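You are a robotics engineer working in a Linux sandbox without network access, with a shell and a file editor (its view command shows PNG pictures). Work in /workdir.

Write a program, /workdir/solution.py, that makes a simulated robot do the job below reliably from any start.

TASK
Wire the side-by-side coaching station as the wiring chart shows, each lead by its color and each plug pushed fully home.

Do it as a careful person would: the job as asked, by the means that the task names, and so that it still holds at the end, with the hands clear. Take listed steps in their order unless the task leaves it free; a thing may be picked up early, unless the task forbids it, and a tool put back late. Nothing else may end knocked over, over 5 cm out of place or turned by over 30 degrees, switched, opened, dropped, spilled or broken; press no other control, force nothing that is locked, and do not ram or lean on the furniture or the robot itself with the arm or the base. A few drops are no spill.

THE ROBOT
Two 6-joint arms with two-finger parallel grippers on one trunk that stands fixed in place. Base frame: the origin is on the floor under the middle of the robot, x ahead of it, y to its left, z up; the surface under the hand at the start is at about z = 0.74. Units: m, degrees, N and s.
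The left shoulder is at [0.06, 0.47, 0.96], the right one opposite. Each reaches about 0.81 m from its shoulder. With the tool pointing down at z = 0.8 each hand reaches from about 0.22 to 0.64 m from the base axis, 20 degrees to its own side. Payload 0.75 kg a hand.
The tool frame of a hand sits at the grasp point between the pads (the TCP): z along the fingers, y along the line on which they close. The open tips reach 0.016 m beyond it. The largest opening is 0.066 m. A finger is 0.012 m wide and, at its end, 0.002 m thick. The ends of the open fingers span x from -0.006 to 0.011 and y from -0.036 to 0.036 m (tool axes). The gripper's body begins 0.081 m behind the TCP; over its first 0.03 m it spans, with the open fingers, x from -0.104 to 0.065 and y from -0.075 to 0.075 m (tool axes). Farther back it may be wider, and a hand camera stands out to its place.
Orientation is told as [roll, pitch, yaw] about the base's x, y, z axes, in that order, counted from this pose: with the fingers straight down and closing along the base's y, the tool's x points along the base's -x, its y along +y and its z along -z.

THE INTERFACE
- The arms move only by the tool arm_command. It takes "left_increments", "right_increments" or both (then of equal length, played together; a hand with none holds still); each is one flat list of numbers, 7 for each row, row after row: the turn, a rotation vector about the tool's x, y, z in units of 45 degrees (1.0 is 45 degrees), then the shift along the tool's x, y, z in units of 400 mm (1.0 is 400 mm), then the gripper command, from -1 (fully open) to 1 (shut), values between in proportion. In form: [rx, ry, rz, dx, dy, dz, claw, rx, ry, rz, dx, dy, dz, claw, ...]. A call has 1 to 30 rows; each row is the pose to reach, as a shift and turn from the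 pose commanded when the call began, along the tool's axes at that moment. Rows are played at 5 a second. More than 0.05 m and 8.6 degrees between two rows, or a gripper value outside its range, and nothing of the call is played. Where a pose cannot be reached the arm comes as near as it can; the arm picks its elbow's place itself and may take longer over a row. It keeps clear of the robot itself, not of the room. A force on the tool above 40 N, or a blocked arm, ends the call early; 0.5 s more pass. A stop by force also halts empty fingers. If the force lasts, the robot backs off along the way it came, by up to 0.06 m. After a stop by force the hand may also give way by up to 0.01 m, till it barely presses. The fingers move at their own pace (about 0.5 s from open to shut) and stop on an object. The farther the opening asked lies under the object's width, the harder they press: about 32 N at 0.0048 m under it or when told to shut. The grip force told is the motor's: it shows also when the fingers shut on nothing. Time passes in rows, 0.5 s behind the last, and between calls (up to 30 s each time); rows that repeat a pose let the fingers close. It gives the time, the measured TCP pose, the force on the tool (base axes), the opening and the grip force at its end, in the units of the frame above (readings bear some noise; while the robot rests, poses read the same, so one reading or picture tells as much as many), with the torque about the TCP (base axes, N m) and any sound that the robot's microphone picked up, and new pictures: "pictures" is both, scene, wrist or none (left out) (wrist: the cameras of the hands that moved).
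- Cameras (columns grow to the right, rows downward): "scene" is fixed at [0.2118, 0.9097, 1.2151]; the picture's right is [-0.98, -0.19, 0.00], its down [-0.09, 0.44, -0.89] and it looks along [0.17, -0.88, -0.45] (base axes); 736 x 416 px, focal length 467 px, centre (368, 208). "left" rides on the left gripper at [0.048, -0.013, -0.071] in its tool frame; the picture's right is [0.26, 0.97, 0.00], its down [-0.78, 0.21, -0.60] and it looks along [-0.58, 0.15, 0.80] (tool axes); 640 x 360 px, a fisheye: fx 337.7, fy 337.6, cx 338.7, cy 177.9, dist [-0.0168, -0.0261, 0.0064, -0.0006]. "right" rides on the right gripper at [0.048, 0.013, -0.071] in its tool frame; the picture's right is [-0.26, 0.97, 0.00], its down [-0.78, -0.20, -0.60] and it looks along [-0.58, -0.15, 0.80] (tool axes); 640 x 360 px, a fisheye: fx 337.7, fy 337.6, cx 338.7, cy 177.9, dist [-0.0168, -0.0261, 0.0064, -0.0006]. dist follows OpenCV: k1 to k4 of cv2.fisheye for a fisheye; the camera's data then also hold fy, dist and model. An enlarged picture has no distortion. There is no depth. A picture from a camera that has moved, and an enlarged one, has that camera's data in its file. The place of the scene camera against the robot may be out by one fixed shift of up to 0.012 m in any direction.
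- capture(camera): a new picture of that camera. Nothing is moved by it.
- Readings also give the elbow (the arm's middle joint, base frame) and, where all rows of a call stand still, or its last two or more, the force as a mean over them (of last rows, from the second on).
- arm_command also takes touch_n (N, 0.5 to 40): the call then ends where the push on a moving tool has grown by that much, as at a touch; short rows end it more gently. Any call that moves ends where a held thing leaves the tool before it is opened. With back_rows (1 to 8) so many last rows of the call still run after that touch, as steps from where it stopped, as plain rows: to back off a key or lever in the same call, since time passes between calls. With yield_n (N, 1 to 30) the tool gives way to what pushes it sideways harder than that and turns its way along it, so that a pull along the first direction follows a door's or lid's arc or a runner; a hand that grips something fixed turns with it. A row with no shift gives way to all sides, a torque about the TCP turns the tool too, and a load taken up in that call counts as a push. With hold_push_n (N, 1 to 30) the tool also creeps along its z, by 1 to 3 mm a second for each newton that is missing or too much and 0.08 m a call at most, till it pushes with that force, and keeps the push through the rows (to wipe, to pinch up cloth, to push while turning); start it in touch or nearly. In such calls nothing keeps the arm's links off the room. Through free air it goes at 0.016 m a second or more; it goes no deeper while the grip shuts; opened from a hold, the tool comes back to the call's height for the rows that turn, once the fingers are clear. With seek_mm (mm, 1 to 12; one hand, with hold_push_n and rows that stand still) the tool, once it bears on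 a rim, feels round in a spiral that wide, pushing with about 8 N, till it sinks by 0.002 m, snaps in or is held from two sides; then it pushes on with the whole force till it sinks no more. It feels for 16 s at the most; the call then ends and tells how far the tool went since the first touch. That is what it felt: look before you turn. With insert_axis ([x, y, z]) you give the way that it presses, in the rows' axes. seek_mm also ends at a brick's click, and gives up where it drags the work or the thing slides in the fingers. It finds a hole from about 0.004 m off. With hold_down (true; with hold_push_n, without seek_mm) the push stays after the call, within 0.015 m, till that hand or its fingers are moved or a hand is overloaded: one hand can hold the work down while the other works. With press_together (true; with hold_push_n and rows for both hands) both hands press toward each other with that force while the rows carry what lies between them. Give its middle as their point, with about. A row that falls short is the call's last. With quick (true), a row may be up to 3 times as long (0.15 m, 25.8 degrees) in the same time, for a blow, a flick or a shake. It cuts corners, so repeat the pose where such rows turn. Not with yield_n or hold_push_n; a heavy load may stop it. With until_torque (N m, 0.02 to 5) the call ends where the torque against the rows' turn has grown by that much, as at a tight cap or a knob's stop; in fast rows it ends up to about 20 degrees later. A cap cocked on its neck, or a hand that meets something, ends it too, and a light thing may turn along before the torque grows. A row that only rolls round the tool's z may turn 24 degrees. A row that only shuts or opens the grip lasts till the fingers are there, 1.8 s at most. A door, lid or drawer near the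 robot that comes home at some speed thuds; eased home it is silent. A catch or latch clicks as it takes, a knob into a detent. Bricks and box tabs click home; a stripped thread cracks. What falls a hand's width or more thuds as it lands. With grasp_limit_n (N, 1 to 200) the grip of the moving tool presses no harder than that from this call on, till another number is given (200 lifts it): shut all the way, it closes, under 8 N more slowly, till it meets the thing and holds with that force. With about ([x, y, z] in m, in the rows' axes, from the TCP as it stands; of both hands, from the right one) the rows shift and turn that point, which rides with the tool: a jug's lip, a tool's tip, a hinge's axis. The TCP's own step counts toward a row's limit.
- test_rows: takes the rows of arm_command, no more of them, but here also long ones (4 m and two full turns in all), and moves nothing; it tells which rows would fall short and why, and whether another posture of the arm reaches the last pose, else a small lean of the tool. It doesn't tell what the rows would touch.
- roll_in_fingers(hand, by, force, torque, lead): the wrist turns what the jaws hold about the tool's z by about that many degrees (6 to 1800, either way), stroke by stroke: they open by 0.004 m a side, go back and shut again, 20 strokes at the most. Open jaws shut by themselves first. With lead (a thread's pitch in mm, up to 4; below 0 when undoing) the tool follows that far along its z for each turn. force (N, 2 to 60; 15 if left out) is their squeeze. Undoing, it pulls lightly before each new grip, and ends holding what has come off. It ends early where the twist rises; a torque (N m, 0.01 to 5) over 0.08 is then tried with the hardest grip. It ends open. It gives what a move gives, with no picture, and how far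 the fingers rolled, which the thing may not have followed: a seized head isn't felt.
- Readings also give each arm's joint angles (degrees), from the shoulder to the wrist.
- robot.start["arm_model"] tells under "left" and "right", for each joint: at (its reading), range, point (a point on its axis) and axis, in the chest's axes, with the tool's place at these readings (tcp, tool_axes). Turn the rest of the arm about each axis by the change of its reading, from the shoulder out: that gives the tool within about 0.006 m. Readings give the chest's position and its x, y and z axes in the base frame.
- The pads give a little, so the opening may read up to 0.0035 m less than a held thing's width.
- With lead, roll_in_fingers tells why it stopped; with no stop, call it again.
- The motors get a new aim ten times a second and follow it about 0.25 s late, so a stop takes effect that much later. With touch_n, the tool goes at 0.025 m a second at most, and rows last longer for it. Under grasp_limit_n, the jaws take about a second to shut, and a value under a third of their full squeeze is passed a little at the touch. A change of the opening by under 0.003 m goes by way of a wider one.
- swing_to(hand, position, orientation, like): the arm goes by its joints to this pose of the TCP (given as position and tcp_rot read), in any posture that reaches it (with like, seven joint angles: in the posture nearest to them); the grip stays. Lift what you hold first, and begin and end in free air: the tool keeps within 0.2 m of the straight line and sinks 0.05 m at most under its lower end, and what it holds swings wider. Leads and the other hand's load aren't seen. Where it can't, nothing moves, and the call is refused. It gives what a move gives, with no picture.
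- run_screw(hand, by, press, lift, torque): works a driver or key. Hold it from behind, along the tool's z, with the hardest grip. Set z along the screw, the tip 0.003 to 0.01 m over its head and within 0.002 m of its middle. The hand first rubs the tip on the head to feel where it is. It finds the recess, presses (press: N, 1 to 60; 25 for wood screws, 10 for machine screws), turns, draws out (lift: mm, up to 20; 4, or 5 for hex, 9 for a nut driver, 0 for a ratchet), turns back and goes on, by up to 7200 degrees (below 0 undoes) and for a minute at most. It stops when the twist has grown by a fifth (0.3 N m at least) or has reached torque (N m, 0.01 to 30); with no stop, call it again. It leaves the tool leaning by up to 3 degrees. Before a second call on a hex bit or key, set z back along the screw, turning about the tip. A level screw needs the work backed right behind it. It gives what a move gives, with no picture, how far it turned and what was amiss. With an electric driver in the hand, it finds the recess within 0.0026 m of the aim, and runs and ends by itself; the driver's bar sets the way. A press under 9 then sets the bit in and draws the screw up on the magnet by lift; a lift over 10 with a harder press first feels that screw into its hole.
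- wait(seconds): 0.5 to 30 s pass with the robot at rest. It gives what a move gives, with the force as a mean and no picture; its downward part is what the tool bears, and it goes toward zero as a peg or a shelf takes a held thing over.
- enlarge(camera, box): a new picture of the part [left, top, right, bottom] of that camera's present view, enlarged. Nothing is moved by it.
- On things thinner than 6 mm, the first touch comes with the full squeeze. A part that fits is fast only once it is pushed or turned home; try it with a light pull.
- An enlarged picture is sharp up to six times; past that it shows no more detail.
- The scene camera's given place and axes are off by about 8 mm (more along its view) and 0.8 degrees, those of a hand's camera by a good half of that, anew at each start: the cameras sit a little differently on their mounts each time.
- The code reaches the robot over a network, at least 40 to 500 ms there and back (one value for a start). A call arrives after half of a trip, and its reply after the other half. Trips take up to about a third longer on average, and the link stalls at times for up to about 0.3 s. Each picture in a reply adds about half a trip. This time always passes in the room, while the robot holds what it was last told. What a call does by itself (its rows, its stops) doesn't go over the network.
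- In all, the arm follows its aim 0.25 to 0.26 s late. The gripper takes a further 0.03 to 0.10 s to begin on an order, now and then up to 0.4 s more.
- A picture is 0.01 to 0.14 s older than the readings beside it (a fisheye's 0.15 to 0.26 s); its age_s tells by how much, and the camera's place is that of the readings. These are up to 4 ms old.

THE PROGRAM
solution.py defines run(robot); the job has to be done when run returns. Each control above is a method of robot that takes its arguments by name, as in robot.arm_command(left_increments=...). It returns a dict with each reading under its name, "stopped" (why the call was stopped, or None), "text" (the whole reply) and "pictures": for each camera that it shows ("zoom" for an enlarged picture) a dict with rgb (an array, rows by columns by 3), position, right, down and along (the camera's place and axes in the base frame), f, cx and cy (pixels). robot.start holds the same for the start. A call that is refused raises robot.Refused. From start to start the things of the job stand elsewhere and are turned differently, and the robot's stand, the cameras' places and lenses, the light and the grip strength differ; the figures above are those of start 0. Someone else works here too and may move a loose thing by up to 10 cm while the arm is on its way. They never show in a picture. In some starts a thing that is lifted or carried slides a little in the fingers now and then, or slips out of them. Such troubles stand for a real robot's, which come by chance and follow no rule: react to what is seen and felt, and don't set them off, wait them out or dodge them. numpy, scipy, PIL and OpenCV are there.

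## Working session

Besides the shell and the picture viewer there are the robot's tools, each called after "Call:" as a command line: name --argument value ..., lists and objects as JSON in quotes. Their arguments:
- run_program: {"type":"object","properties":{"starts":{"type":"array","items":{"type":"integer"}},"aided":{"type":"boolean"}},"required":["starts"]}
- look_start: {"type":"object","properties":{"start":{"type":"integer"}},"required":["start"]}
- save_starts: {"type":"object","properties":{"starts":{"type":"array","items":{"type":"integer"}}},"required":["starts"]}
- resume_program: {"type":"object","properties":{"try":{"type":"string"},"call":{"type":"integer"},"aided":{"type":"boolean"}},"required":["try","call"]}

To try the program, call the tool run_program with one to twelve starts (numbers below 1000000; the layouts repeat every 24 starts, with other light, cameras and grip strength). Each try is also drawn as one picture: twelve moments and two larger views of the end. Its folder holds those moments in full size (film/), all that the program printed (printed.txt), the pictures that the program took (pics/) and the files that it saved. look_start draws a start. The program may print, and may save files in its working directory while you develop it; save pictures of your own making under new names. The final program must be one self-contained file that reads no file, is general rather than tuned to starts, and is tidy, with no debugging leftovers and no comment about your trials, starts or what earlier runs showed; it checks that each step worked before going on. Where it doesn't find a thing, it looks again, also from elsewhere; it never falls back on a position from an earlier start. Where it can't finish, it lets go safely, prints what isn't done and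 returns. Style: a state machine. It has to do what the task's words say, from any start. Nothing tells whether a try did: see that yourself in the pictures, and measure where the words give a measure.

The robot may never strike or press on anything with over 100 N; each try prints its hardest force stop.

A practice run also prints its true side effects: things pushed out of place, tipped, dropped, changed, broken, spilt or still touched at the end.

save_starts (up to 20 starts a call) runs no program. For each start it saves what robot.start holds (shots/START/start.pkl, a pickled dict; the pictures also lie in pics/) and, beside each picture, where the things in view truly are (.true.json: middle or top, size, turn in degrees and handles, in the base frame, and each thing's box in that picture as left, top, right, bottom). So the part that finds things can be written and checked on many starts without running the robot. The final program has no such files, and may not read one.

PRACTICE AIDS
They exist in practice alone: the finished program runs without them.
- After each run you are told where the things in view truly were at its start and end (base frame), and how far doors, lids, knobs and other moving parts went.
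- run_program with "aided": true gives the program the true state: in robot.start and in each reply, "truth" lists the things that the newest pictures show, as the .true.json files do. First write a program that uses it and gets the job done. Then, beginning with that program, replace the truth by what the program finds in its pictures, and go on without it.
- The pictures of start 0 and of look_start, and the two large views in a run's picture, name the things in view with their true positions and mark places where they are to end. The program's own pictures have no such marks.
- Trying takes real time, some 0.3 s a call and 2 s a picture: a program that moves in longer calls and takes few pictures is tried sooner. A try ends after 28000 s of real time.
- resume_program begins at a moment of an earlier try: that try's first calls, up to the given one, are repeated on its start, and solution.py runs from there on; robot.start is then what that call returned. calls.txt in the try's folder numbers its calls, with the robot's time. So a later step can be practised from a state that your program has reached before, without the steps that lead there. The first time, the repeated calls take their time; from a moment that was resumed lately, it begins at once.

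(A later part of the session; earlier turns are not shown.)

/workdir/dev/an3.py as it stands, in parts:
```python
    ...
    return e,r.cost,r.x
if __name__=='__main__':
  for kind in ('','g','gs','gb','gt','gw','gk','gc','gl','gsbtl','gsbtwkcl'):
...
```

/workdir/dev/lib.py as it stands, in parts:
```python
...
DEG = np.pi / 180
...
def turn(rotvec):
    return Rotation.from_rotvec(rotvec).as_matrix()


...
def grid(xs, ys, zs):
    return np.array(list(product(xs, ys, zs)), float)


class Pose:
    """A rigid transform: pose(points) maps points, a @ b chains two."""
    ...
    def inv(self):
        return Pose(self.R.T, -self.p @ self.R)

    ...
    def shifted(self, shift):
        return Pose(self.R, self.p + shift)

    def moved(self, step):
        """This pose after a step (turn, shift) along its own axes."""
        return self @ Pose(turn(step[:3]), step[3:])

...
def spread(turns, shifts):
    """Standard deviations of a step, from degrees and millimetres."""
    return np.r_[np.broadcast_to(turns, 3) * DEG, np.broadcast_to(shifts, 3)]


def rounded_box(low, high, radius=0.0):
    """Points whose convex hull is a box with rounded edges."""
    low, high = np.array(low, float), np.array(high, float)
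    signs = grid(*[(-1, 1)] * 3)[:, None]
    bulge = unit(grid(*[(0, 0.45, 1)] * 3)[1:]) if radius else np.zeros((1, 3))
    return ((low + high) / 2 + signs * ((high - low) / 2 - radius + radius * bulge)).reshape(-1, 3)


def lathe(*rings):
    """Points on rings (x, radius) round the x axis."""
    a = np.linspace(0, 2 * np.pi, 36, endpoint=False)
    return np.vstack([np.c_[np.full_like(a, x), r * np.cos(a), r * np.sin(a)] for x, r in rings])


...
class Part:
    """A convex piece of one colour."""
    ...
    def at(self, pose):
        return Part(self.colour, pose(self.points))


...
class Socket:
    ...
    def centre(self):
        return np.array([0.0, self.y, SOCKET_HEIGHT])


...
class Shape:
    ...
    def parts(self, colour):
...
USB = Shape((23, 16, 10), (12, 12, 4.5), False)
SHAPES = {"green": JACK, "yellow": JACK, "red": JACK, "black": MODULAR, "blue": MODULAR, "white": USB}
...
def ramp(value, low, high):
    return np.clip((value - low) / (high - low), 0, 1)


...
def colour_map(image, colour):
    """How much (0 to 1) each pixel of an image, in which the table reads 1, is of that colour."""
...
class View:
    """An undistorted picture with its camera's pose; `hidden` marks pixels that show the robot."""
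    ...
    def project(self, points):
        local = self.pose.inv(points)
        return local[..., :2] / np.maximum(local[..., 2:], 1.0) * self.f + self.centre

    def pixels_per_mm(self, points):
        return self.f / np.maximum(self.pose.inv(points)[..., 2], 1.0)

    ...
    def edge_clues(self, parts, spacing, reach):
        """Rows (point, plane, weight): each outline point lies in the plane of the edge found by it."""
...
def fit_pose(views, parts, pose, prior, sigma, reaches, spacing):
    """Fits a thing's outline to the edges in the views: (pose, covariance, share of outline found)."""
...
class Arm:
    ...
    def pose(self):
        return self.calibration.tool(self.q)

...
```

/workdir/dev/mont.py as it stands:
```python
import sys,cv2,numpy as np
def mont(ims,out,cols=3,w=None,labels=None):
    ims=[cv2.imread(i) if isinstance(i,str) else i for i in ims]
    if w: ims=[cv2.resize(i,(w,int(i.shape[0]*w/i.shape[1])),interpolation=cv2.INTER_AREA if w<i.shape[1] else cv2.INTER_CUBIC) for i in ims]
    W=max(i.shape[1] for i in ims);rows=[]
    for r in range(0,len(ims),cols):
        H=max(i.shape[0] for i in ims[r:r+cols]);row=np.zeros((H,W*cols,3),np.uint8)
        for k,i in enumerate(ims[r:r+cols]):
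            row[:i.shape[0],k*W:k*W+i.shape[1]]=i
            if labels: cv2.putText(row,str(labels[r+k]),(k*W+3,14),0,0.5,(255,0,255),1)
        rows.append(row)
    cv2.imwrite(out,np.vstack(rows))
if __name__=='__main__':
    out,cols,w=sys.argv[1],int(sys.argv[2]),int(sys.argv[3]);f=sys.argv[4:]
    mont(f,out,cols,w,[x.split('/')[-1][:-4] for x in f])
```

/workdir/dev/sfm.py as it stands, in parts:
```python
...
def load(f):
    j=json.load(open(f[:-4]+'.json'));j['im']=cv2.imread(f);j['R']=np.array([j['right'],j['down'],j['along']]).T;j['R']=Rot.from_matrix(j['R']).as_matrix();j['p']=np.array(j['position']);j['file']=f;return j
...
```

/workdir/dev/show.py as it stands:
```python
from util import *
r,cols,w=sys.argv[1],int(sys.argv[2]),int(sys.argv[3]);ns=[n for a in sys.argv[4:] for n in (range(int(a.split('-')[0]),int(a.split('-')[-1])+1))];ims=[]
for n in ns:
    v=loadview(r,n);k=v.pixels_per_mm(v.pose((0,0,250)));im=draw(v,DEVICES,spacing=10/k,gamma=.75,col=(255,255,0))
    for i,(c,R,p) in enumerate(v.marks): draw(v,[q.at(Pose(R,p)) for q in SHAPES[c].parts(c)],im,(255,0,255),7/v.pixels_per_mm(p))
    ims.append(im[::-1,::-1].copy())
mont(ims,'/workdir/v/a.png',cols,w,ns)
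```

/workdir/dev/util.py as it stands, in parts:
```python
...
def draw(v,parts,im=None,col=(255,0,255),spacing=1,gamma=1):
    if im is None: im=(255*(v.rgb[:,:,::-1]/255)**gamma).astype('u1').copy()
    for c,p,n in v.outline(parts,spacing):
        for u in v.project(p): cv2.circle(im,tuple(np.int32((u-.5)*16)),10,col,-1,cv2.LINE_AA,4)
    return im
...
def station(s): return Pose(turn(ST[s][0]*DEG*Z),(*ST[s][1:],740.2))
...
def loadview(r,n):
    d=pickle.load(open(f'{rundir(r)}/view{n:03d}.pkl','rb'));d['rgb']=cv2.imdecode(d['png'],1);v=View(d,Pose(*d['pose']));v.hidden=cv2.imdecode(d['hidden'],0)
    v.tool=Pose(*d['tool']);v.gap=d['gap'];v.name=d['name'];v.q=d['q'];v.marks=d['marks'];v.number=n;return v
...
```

```bash
cd /workdir; grep STEP runs/008_start0/log.txt | cut -c13- | paste -sd' ' ; sed -n '/=====/,$p' runs/008_start0/log.txt | grep -v "  go " | cut -c1-420 | head -120
```

```text
0.25 1 [ 0.3 -0.1  0.1] [0.2 0.  0.1] [ 0.2 -0.1 -0. ] [ 0.22  0.01 -0.3 ] [-0.   -0.   -0.01] [ 0.2 -0.1  0.1] [ 0.3 -0.1  0.1] [ 0.2  0.1 -0. ] [ 0.1 -0.  -0.2] 1 1 [ 0.3 -0.1  0.1] [ 0.62 -0.38 -0.01] [ 1.69 -0.3  -0.21] [0.42 0.51 0.  ] [ 1.4  -0.49  0.7 ] [ 1.02  0.81 -0.4 ] [ 0.58 -0.71 -0.21] [1.92 0.72 0.7 ] [ 0.22  0.11 -0.4 ] 1 1 [ 0.3 -0.1  0.1] [ 0.6 -0.2 -0.4] [ 0.8 -0.3 -0.2] [ 0.52  0.51 -0.  ] [ 1.51 -0.1  -0.31] [ 0.71  1.   -0.09] [ 0.8  -0.69  0.29] [0.51 0.5  0.1 ] [ 0.81 -0.09  0.6 ] 3 10 [ 2.21  0.4  -0.5 ] [3.23 0.33 0.69] [ 1.62  1.09 -1.31] [ 3.81 -1.47  0.78] [ 2.85  0.43 -0.6 ] [ 2.68 -0.99  0.68] [ 3.64  1.32 -0.81] [ 3.12 -1.07  0.19] [ 3.1  -0.29  0.38]
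 107.4 ===== green splitter TRAINEE push
 108.6   #71 l [-64.8 298.7 118.6] F [-0.7  0.5 -1.5] gap 66.0  
 112.3   #72 l [-196.   457.2  129.1] F [ 2.9 -1.5 -1.6] gap 66.0  
 113.7   #73 l [-190.   440.8   62.8] F [-0.7  0.3  1.3] gap 66.0  
 113.7   #74 view 13 l f 846.1 drift [ 2.13 -0.05 -1.18]
 113.7 plug [-196.96  473.06    5.99] 0.82
 115.4   #75 l [-192.2  458.5   35.9] F [ 0.8 -0.4  1.7] gap 27.9  
 116.5   #76 l [-191.   459.8   22.5] F [-2.6 -0.1  2.5] gap 27.9  
 117.5   #77 l [-189.9  460.2   19.8] F [ 0.3 -2.1 14. ] gap 27.8  
 118.5   #78 l [-189.9  460.2   19.8] F [ 0.2 -2.2 14.5] gap 27.8  
 119.9   #79 l [-190.4  460.4   19.8] F [ 0.8 -2.1 14.4] gap 10.7  
 119.9   #80 view 14 l f 965.3 drift [ 1.94  0.48 -0.55]
 121.8   #81 l [-188.6  460.9   91.2] F [-1.3  0.5 -1.8] gap 10.5  
 126.7   #82 l [-85.  188.7  87.7] F [-1.9  3.6  0.5] gap 10.5  
 128.1   #83 l [-46.1 186.4  38.3] F [-1.7  1.5  0.7] gap 10.5  
 129.3   #84 l [-36.6 187.   39.5] F [-2.7  2.7  1.3] gap 10.5  
 129.3   #85 view 15 l f 730.5 drift [ 0.19 -0.58 -0.47]
 134.3   #86 r [-117.4   -7.   132.8] F [-1.3 -1.8  1.9] gap 66.0  
 134.3   #87 view 16 r f 746.1 drift [ 0.36  0.61 -0.1 ]
 134.3 learn right [0.19 0.19 0.17 1.73 1.08 1.17] [-0.52 -0.18 -0.05  1.03 -2.14 -0.91]
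 134.3   #88 view 17 r f 2387.5 drift [0.36 0.81 0.04]
 136.5   #89 l [-32.  186.5  39.7] F [-3.1  1.9  0.8] gap 10.5  
 137.7   #90 l [-30.9 186.7  39.7] F [ 0.9 -0.7 -2.3] gap 10.5  
 138.8   #91 l [-30.9 187.1  39.6] F [ 3.2 -3.  -2.2] gap 10.5  
 139.7   #92 l [-31.4 187.   39. ] F [ 1.2 -1.  -2.5] gap 10.5  
 140.8   #93 l [-31.6 186.6  39.2] F [-0.1  0.5 -1.9] gap 10.5  
 141.8   #94 l [-30.9 186.9  40.2] F [-0.3  0.7 -1.4] gap 10.5  
 142.8   #95 l [-30.5 186.1  40.6] F [ 2.2 -1.3 -2. ] gap 10.5  
 143.9   #96 l [-31.5 186.9  40.3] F [ 1.  -0.5 -1.5] gap 10.5  
 143.9   #97 view 18 r f 2387.5 drift [1.19 2.35 0.81]
 145.6   #98 l [-25.9 186.6  40.7] F [-5.7  2.   1.3] gap 10.5  
 146.6   #99 l [-22.1 185.1  40.2] F [-8.   2.6  1.9] gap 10.5  
 147.6   #100 l [-18.7 185.   40.1] F [-9.7  3.7  4.5] gap 10.5  
 148.6   #101 l [-17.1 184.9  39.2] F [-14.6   5.3   4.8] gap 10.5  
 149.6   #102 l [-16.6 184.7  37.9] F [-18.1   8.6   9.2] gap 10.5  
 150.6   #103 l [-15.3 184.5  36.4] F [-21.9   9.6   9.2] gap 10.5  
 151.6   #104 l [-13.1 184.6  35.1] F [-24.2  10.9   9.4] gap 10.5  
 152.7   #105 l [ -9.3 184.5  34. ] F [-23.5   9.9   8. ] gap 10.7  
 152.7   #106 view 19 r f 2387.5 drift [1.68 2.76 0.67]
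 152.7   #107 view 20 l f 620.4 drift [ 0.55 -0.16 -0.81]
 154.8   #108 l [ -7.8 185.2  34. ] F [-21.1   7.8   8.6] gap 25.4  
 156.2   #109 l [-23.3 185.5  69.7] F [ 3.  -3.  -2.3] gap 26.5  
 157.5   #110 l [-30.8 186.6  76.4] F [ 1.5 -1.8 -1.7] gap 26.5  
 157.5   #111 view 21 r f 2387.5 drift [1.68 2.86 0.35]
 157.5   #112 view 22 l f 885.3 drift [-0.66 -0.01 -0.44]
 162.7   #113 r [-136.  -386.4  240.2] F [3.6 0.5 0. ] gap 66.0  
 162.7 ===== black splitter PHONE seek
 163.9   #114 l [-32.7 188.5 135.4] F [ 0.2 -0.2 -2.1] gap 66.0  
 166.9   #115 l [-160.8  110.8  128.8] F [-1.9  4.6 -0.1] gap 66.0  
 168.4   #116 l [-162.9   90.7   63.7] F [-1.7  4.3  1.8] gap 66.0  
 168.4   #117 view 23 l f 849.1 drift [ 1.77 -0.1  -0.72]
 168.4 plug [-161.48  111.92    6.6 ] 0.4
 170.1   #118 l [-160.7   99.9   34.5] F [ 0.5 -1.1  1.6] gap 27.9  
 171.1   #119 l [-161.1   99.5   22.9] F [-2.2  4.1  1.1] gap 27.9  
 172.2   #120 l [-161.6   99.4   19. ] F [-3.8  7.8  5.7] gap 27.9  
 173.6   #121 l [-161.5   98.5   19. ] F [-2.   4.6  3.9] gap 14.0  
 173.6   #122 view 24 l f 956.3 drift [ 1.85 -0.42 -0.56]
 175.6   #123 l [-160.1   99.2   84.4] F [-0.6  0.9 -1.7] gap 14.0  
 179.7   #124 l [-84.9  68.8  86.8] F [ 2.4 -6.  -1.7] gap 13.9  
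 181.3   #125 l [-46.2  67.1  41.4] F [-2.3  3.7  1.1] gap 13.9  
 182.6   #126 l [-37.7  66.6  40.3] F [-4.2  4.2  0.9] gap 13.9  
 182.6   #127 view 25 l f 741.9 drift [ 0.11 -0.46 -0.37]
 188.1   #128 r [-113.1 -112.7  127.8] F [1.  0.7 1.6] gap 66.0  
 188.1   #129 view 26 r f 712.3 drift [ 0.61  0.5  -0.36]
 188.1 learn right [0.22 0.18 0.19 1.11 1.15 1.04] [-0.22 -0.68  0.38  0.57  1.91 -5.05]
 188.1   #130 view 27 r f 2387.5 drift [ 0.51  0.28 -0.62]
 190.3   #131 l [-35.3  66.6  40.5] F [-8.6  3.3  0.5] gap 13.9  
 191.4   #132 l [-33.4  66.6  40.6] F [-6.8  5.2  1.3] gap 13.9  
 191.4   #133 view 28 r f 2387.5 drift [-0.22 -0.25 -1.33]
 195.4   #134 l [-26.2  64.5  39.6] F [-0.4 -1.2  2.2] gap 13.9 {'hold_push_n': 18, 'seek_mm': 5, 'insert_axis': [-0.9242195929644489, -0.09837235833464102, 0.36897293003187814]} the left tool went since the first touch: [0.0068, -0.0016, -0.0007] | heard: snap | stopped in row 5 (left hand): it sank and bears again, or is held from two sides; the commanded pose is now the measured one
 195.4 tion: [0.3563, -0.1306, 0.8576]
right_tcp_rot: [-2.3, -43.1, 66.4]
right_force: [-0.2, -0.5, -0.5]
right_mean force: [0.33, -0.4, 0.94]
right_torque: [0.06, 0.04, 0.06]
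right_finger_gap: 0.066
right_finger_force: 0.0
right_joint angles: [42.9, 14.1, 0.0, 126.9, 99.5, 13.8, -117.2]
right_elbow: [0.1562, -0.381, 1.2358]
left joints allow a turn about the tool's z of: [240.0, -100.0]
the left tool went since the first touch: [0.0068, -0.0016, -0.0007]
chest position: [-0.0, -0.0001, 0.9601]
chest axes: [[1.0, 0.0, 0.0001], [0.0, 1.0, 0.0], [-0.0001, 0.0, 1.0]]
heard: snap
stopped in row 5 (left hand): it sank and bears again, or is held from two sides; the commanded pose is now the measured one
 195.4   #135 view 29 r f 2387.5 drift [-0.63 -0.51 -2.24]
 195.4   #136 view 30 l f 778.1 drift [ 0.28 -0.26 -0.5 ]
 197.7   #137 l [-26.   64.6  39.6] F [ 2.6 -2.7  0.3] gap 25.9  
 199.1   #138 l [-40.3  66.   72.6] F [ 3.4 -3.7 -1.2] gap 25.9  
 200.4   #139 l [-47.2  65.5  82.7] F [ 4.4 -4.9 -2.2] gap 25.9  
 200.4   #140 view 31 r f 2387.5 drift [-0.5  -0.43 -2.14]
 200.4   #141 view 32 l f 1041.8 drift [-0.01 -0.46 -0.45]
 206.3   #142 r [-139.8 -386.3  245.6] F [ 0.5 -0.5 -1.9] gap 66.0  
 206.3 ===== green trainee amplifier LINE seek
 207.5   #143 l [-47.6  66.3 143.7] F [-0.4  0.2 -1.8] gap 65.9  
 211.2   #144 l [-148.8  472.7  130.3] F [ 3.9 -1.2 -1.3] gap 65.9  
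 212.6   #145 l [-143.2  457.5   62.9] F [0.2 0.1 1. ] gap 65.9  
 212.6   #146 view 33 l f 854.7 drift [ 1.83  0.06 -0.67]
 212.6 plug [-151.88  490.97    6.04] 0.0
 214.3   #147 l [-144.7  476.    34.4] F [ 1.5 -0.6  1.2] gap 27.9  
 215.3   #148 l [-146.1  477.1   23.4] F [ 1.4 -0.5  1.2] gap 27.9  
 216.3   #149 l [-147.1  477.3   19.8] F [-4.4  1.6  6.9] gap 27.4  
 217.7   #150 l [-146.   477.2   19.9] F [-1.2  0.8  9.6] gap 0.0  
 217.7   #151 view 34 l f 978.5 drift [ 1.88  0.42 -0.87]
 219.6   #152 l [-145.   474.4   90. ] F [-0.3  0.3 -2.6] gap 0.0  
 224.6   #153 l [-85.6 367.5  92.8] F [ 3.1 -1.8 -1.9] gap 0.0  
 226.2   #154 l [-46.6 366.9  42.5] F [-2.7  1.1  1.5] gap 0.0  
 227.4   #155 l [-38.2 366.7  41.6] F [-3.6  0.5  0.9] gap 0.0  
 227.4   #156 view 35 l f 747.7 drift [ 0.34 -0.39 -0.09]
 231.9   #157 r [-108.2   -8.9  202.7] F [-2.  -3.5  1.5] gap 66.0  
 231.9   #158 view 36 r f 1192.7 drift [0.61 1.74 0.44]
 231.9 learn right [0.16 0.17 0.15 0.89 0.77 1.09] [ 0.35 -0.14 -0.02  2.02  0.47  4.33]
 231.9   #159 view 37 r f 2387.5 drift [0.61 1.94 0.58]
 233.9   #160 l [-33.1 367.9  43.6] F [-3.1  0.7  1.7] gap 0.0  
 235.0   #161 l [-31.4 368.8  44. ] F [-2.6  1.7  1.2] gap 0.0  
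 235.0   #162 view 38 r f 2387.5 drift [0.73 2.16 0.89]
 254.3   #163 l [ -7.3 365.6  49.4] F [-8.8  2.9 -4. ] gap 0.0 {'hold_push_n': 18, 'seek_mm': 5, 'insert_axis': [-0.9297308711091559, -0.09576547259890855, 0.3555692359646969]} the left tool went since the first touch: [0.0006, -0.0017, 0.0058]
 254.3 : 0.0
left_finger_force: 22.5
left_joint angles: [18.4, 24.4, 0.0, 115.9, -16.9, 23.6, 38.9]
```

```bash
cd /workdir && python dev/show.py 008_start0 4 400 13-15 17-19 21 22 23-25 27-29 31 32
```

```text
(no output)
```

View /workdir/v/a.png

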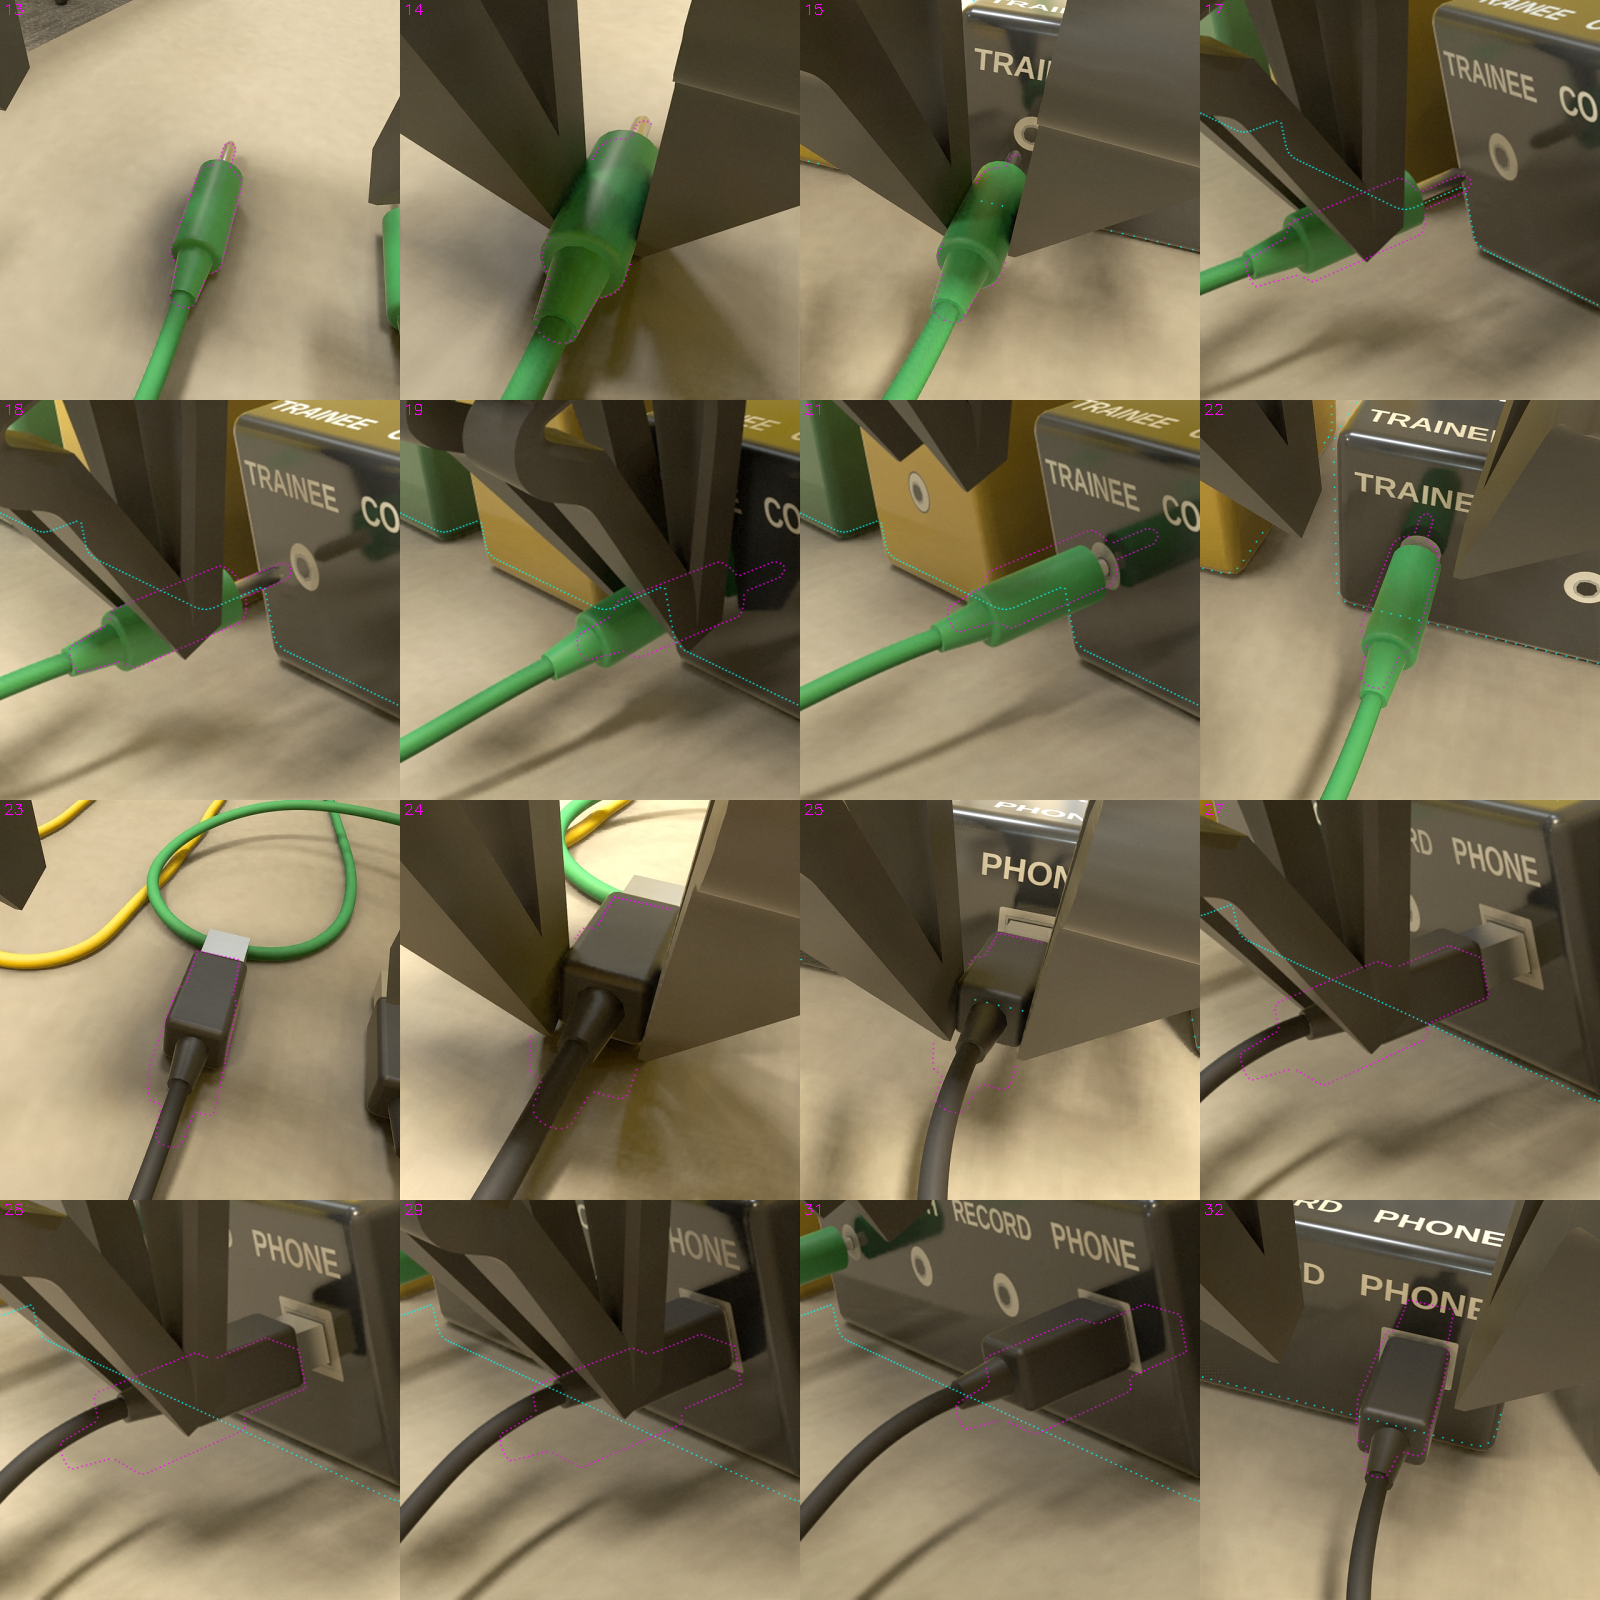

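```bash
cd /workdir
cat > dev/pdim.py <<'E'
from util import *
from scipy.optimize import least_squares
def parts_of(x,col):
    L,W,H,r,bl,b0,b1,tl,tw,th,c=x
    boot=lathe((-L,b0),(-L-bl,b1))
    if SHAPES[col].round:
        body=lathe((-L,W/2-r),(r-L,W/2),(-r,W/2),(0,W/2-r));tip=lathe((0,tw/2),*[(tl-tw/2*(1-np.sin(a)),tw/2*np.cos(a)) for a in np.radians([0,30,60,85])])
    else:
        body=rounded_box((-L,-W/2,-H/2),(0,W/2,H/2),r);tip=np.vstack([grid((0,tl-c),(-tw/2,tw/2),(-th/2,th/2)),grid((tl,),(-tw/2,tw/2),(1-th/2,th/2-1))])
    return [Part(col,body),Part(col,boot),Part('metal',tip)]
def fitdims(x,G,total):
    """G: list of [col,pose,views]"""
    x=np.array(x,float);xi=x.copy();ims=[]
    for reach in (2.5,1.5,1,.6,.5):
        C=[]
        for gi,(col,P,V) in enumerate(G):
            for v in V:
                ps=[p.at(P) for p in parts_of(x,col)];c=v.edge_clues(ps,.7,reach);c=c[c[:,7]>0]
                gap=np.array([abs((c[:,3:6]@p.points.T).max(1)-(c[:,:3]*c[:,3:6]).sum(1))+.05*np.linalg.norm(c[:,None,:3]-p.points,axis=2).min(1) for p in ps]);C.append((gi,v,c,gap.argmin(0)))
        def res(u):
            r=[(u[:11]-xi)*[.03,1,1,.1,.03,.05,.05,.03,.2,.2,.2],[(u[0]+u[4]+u[7]-total)*1.],u[11:11+6*len(G)]*.03,u[11+6*len(G):]*.3]
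            for k,(gi,v,c,j) in enumerate(C):
                P=G[gi][1].moved(u[11+6*gi:][:6]*spread(1,1)).shifted(u[11+6*len(G)+3*k:][:3]);ps=parts_of(u[:11],G[gi][0])
                r.append((np.choose(j,[(c[:,3:6]@P(p.points).T).max(1) for p in ps])-c[:,6])*c[:,7]**.5*.3)
            return np.concatenate(r)
        r=least_squares(res,np.r_[x,np.zeros(6*len(G)+3*len(C))],loss='soft_l1',f_scale=reach*.08,max_nfev=12);u=r.x;x=u[:11]
        for gi,g in enumerate(G): g[1]=g[1].moved(u[11+6*gi:][:6]*spread(1,1))
        for k,(gi,v,c,j) in enumerate(C): v.pose=v.pose.shifted(-u[11+6*len(G)+3*k:][:3])
    print(x,np.median(abs(r.fun))/.3,[g[1].p for g in G])
    return [draw(crop(v,P((-10,0,0)),60),[p.at(P) for p in parts_of(x,col)],spacing=1.5,gamma=.7) for col,P,V in G for v in V]
if __name__=='__main__':
    lv=lambda *n:[loadview('008_start0',k) for k in n];S=station(0)
    on=lambda x,y,z,yaw,d:S.inv@Pose(turn((yaw+90)*DEG*Z),(x,y,z))@Pose(p=(d,0,0))
    ims=fitdims([25,12,12,.4,10,3.9,2.6,15,3.5,3.5,0],[['green',on(285,452,746,20,10),lv(13,14)],['green',Pose(p=(-3,186,28)),lv(21,22)]],50)
    ims+=fitdims([23,15,13,1.5,10,3.9,2.6,16,11.7,8,2],[['black',on(319,103,746.5,-6,8.5),lv(23)],['black',Pose(p=(0,66,28)),lv(31,32)]],49)
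    R=pickle.load(open('dev/plugs.pkl','rb'))
    G=[[c,fit_pose(V,USB.parts(c),P,P,spread((1,1,3),(2,2,.5)),(3,2,1),1.5)[0],V] for s,c,P,V in R if c=='white' and s in (9,21)]
    ims+=fitdims([23,16,10,1.5,10,3.9,2.6,12,12,4.5,1],G,45)[:5]
    mont(ims,'v/a.png',4)
E
cat >> dev/util.py <<'E'
def crop(v,p,size,n=380):
    u=v.project(p);k=n/(size*v.pixels_per_mm(p));A=np.array([[k,0,n/2-k*u[0]+k/2-.5],[0,k,n/2-k*u[1]+k/2-.5]])
    return View(dict(rgb=cv2.warpAffine(v.rgb,A,(n,n),flags=cv2.INTER_CUBIC),f=v.f*k,cx=n/2+k*(v.centre[0]-u[0]),cy=n/2+k*(v.centre[1]-u[1])),v.pose)
E
time python dev/pdim.py
```

```text
[25.88 11.99 12.    0.    8.57  3.63  3.1  15.55  2.64  3.5  -0.  ] 0.050993425567833484 [array([-197.47,  472.86,    6.6 ]), array([ -3.39, 185.52,  26.83])]
[27.79 14.98 12.95  4.05  6.94  2.97  3.04 14.27 14.35  7.38  1.87] 0.08906168287711153 [array([-157.39,  117.34,   14.39]), array([ 2.05, 66.32, 27.39])]
[25.96 16.24  9.98  2.52  9.85  3.87  2.78  8.69 11.97  4.19  1.32] 0.05149919345934961 [array([-179.42, -224.7 ,    5.95]), array([-160.68, -252.  ,    6.21]), array([-113.35, -262.28,    5.44])]
real	0m18.549s
user	0m25.920s
sys	0m0.337s
```

View /workdir/v/a.png

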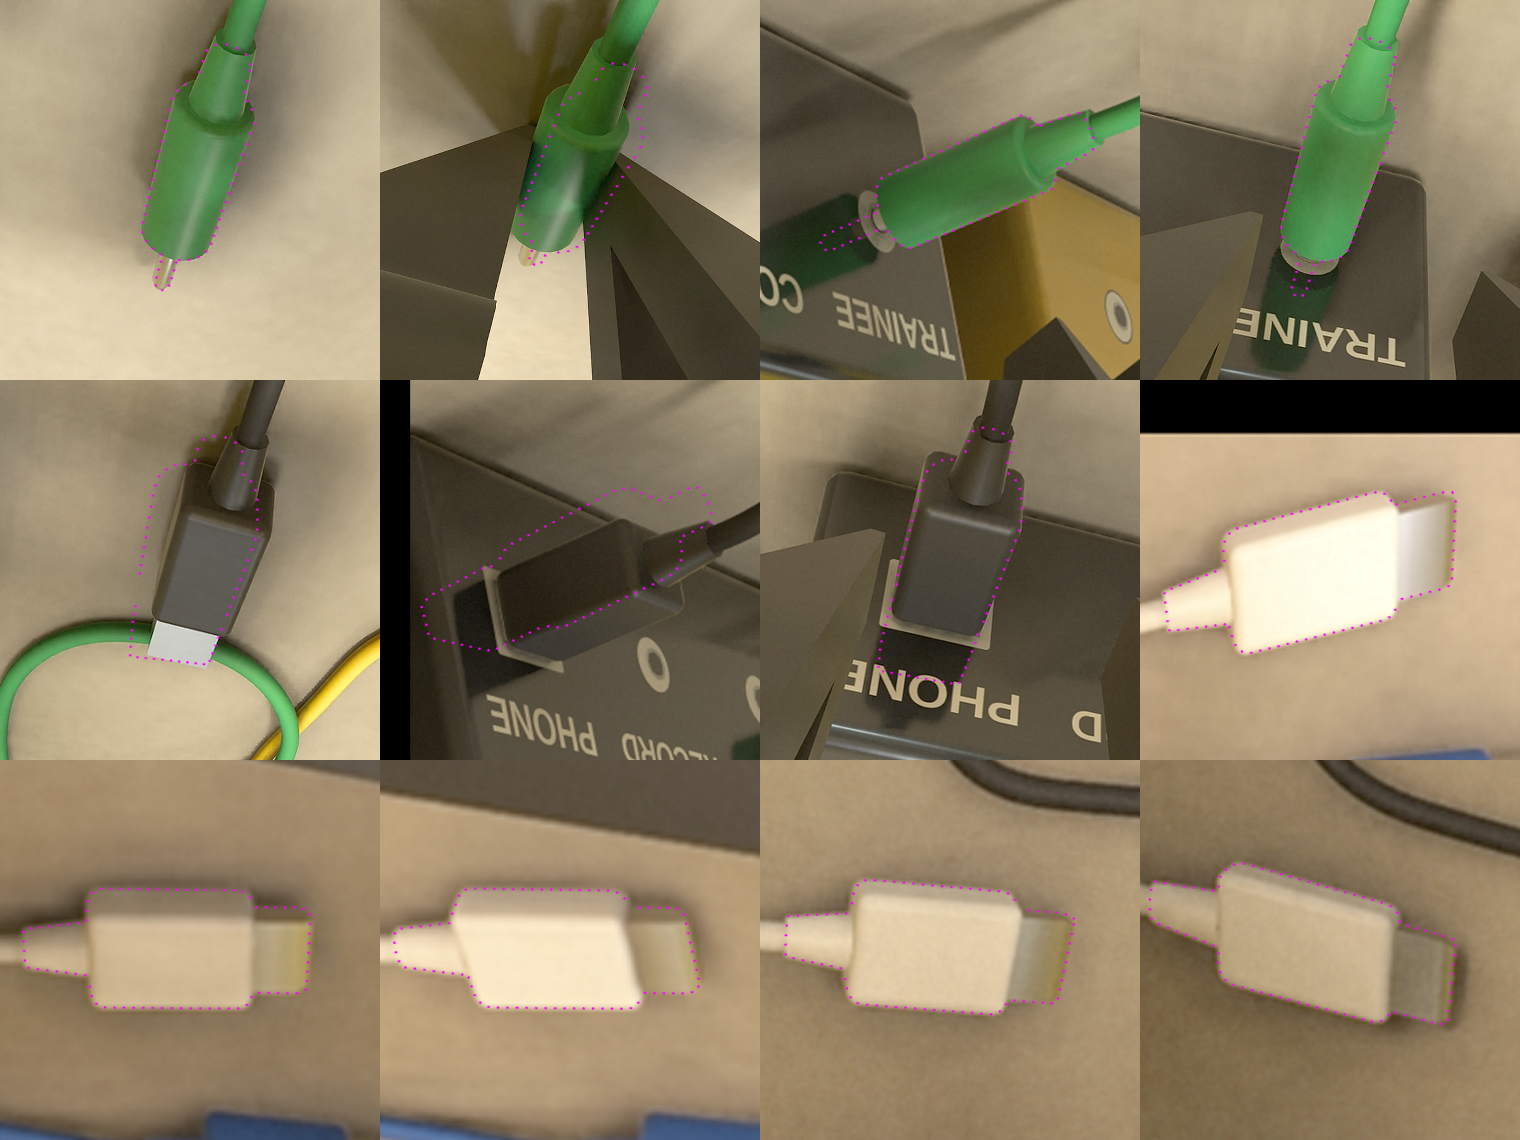

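```bash
cd /workdir && cat > dev/t1.py <<'E'
from util import *
ims=[]
for r,n,cols in (('008_start0',23,'black'),('008_start0',25,'black'),('007_start17',10,'black'),('007_start17',12,'white'),('007_start0',8,'white')):
    v=loadview(r,n);sh=np.log(v.image+.1);d=cv2.GaussianBlur(sh,(0,0),1.2)-cv2.GaussianBlur(sh,(0,0),3.5)
    dx,dy=(cv2.Sobel(d,-1,*o)/8 for o in ((1,0),(0,1)));f=np.dstack([(dx*dx-dy*dy).sum(2),(2*dx*dy).sum(2)]);m=np.linalg.norm(f,axis=2)**.5;nz=np.median(m);print(nz)
    g=lambda a:np.dstack([np.uint8(255*a)]*3)
    ims.append([v.rgb[:,:,::-1],g(colour_map(v.image,cols)),g(ramp(m,2.5*nz,6*nz))])
mont([i[k] for k in range(3) for i in ims],'v/a.png',5,320)
E
python dev/t1.py
```

```text
0.0049445783
0.0069122277
0.020889623
0.01658354
0.009247276
```

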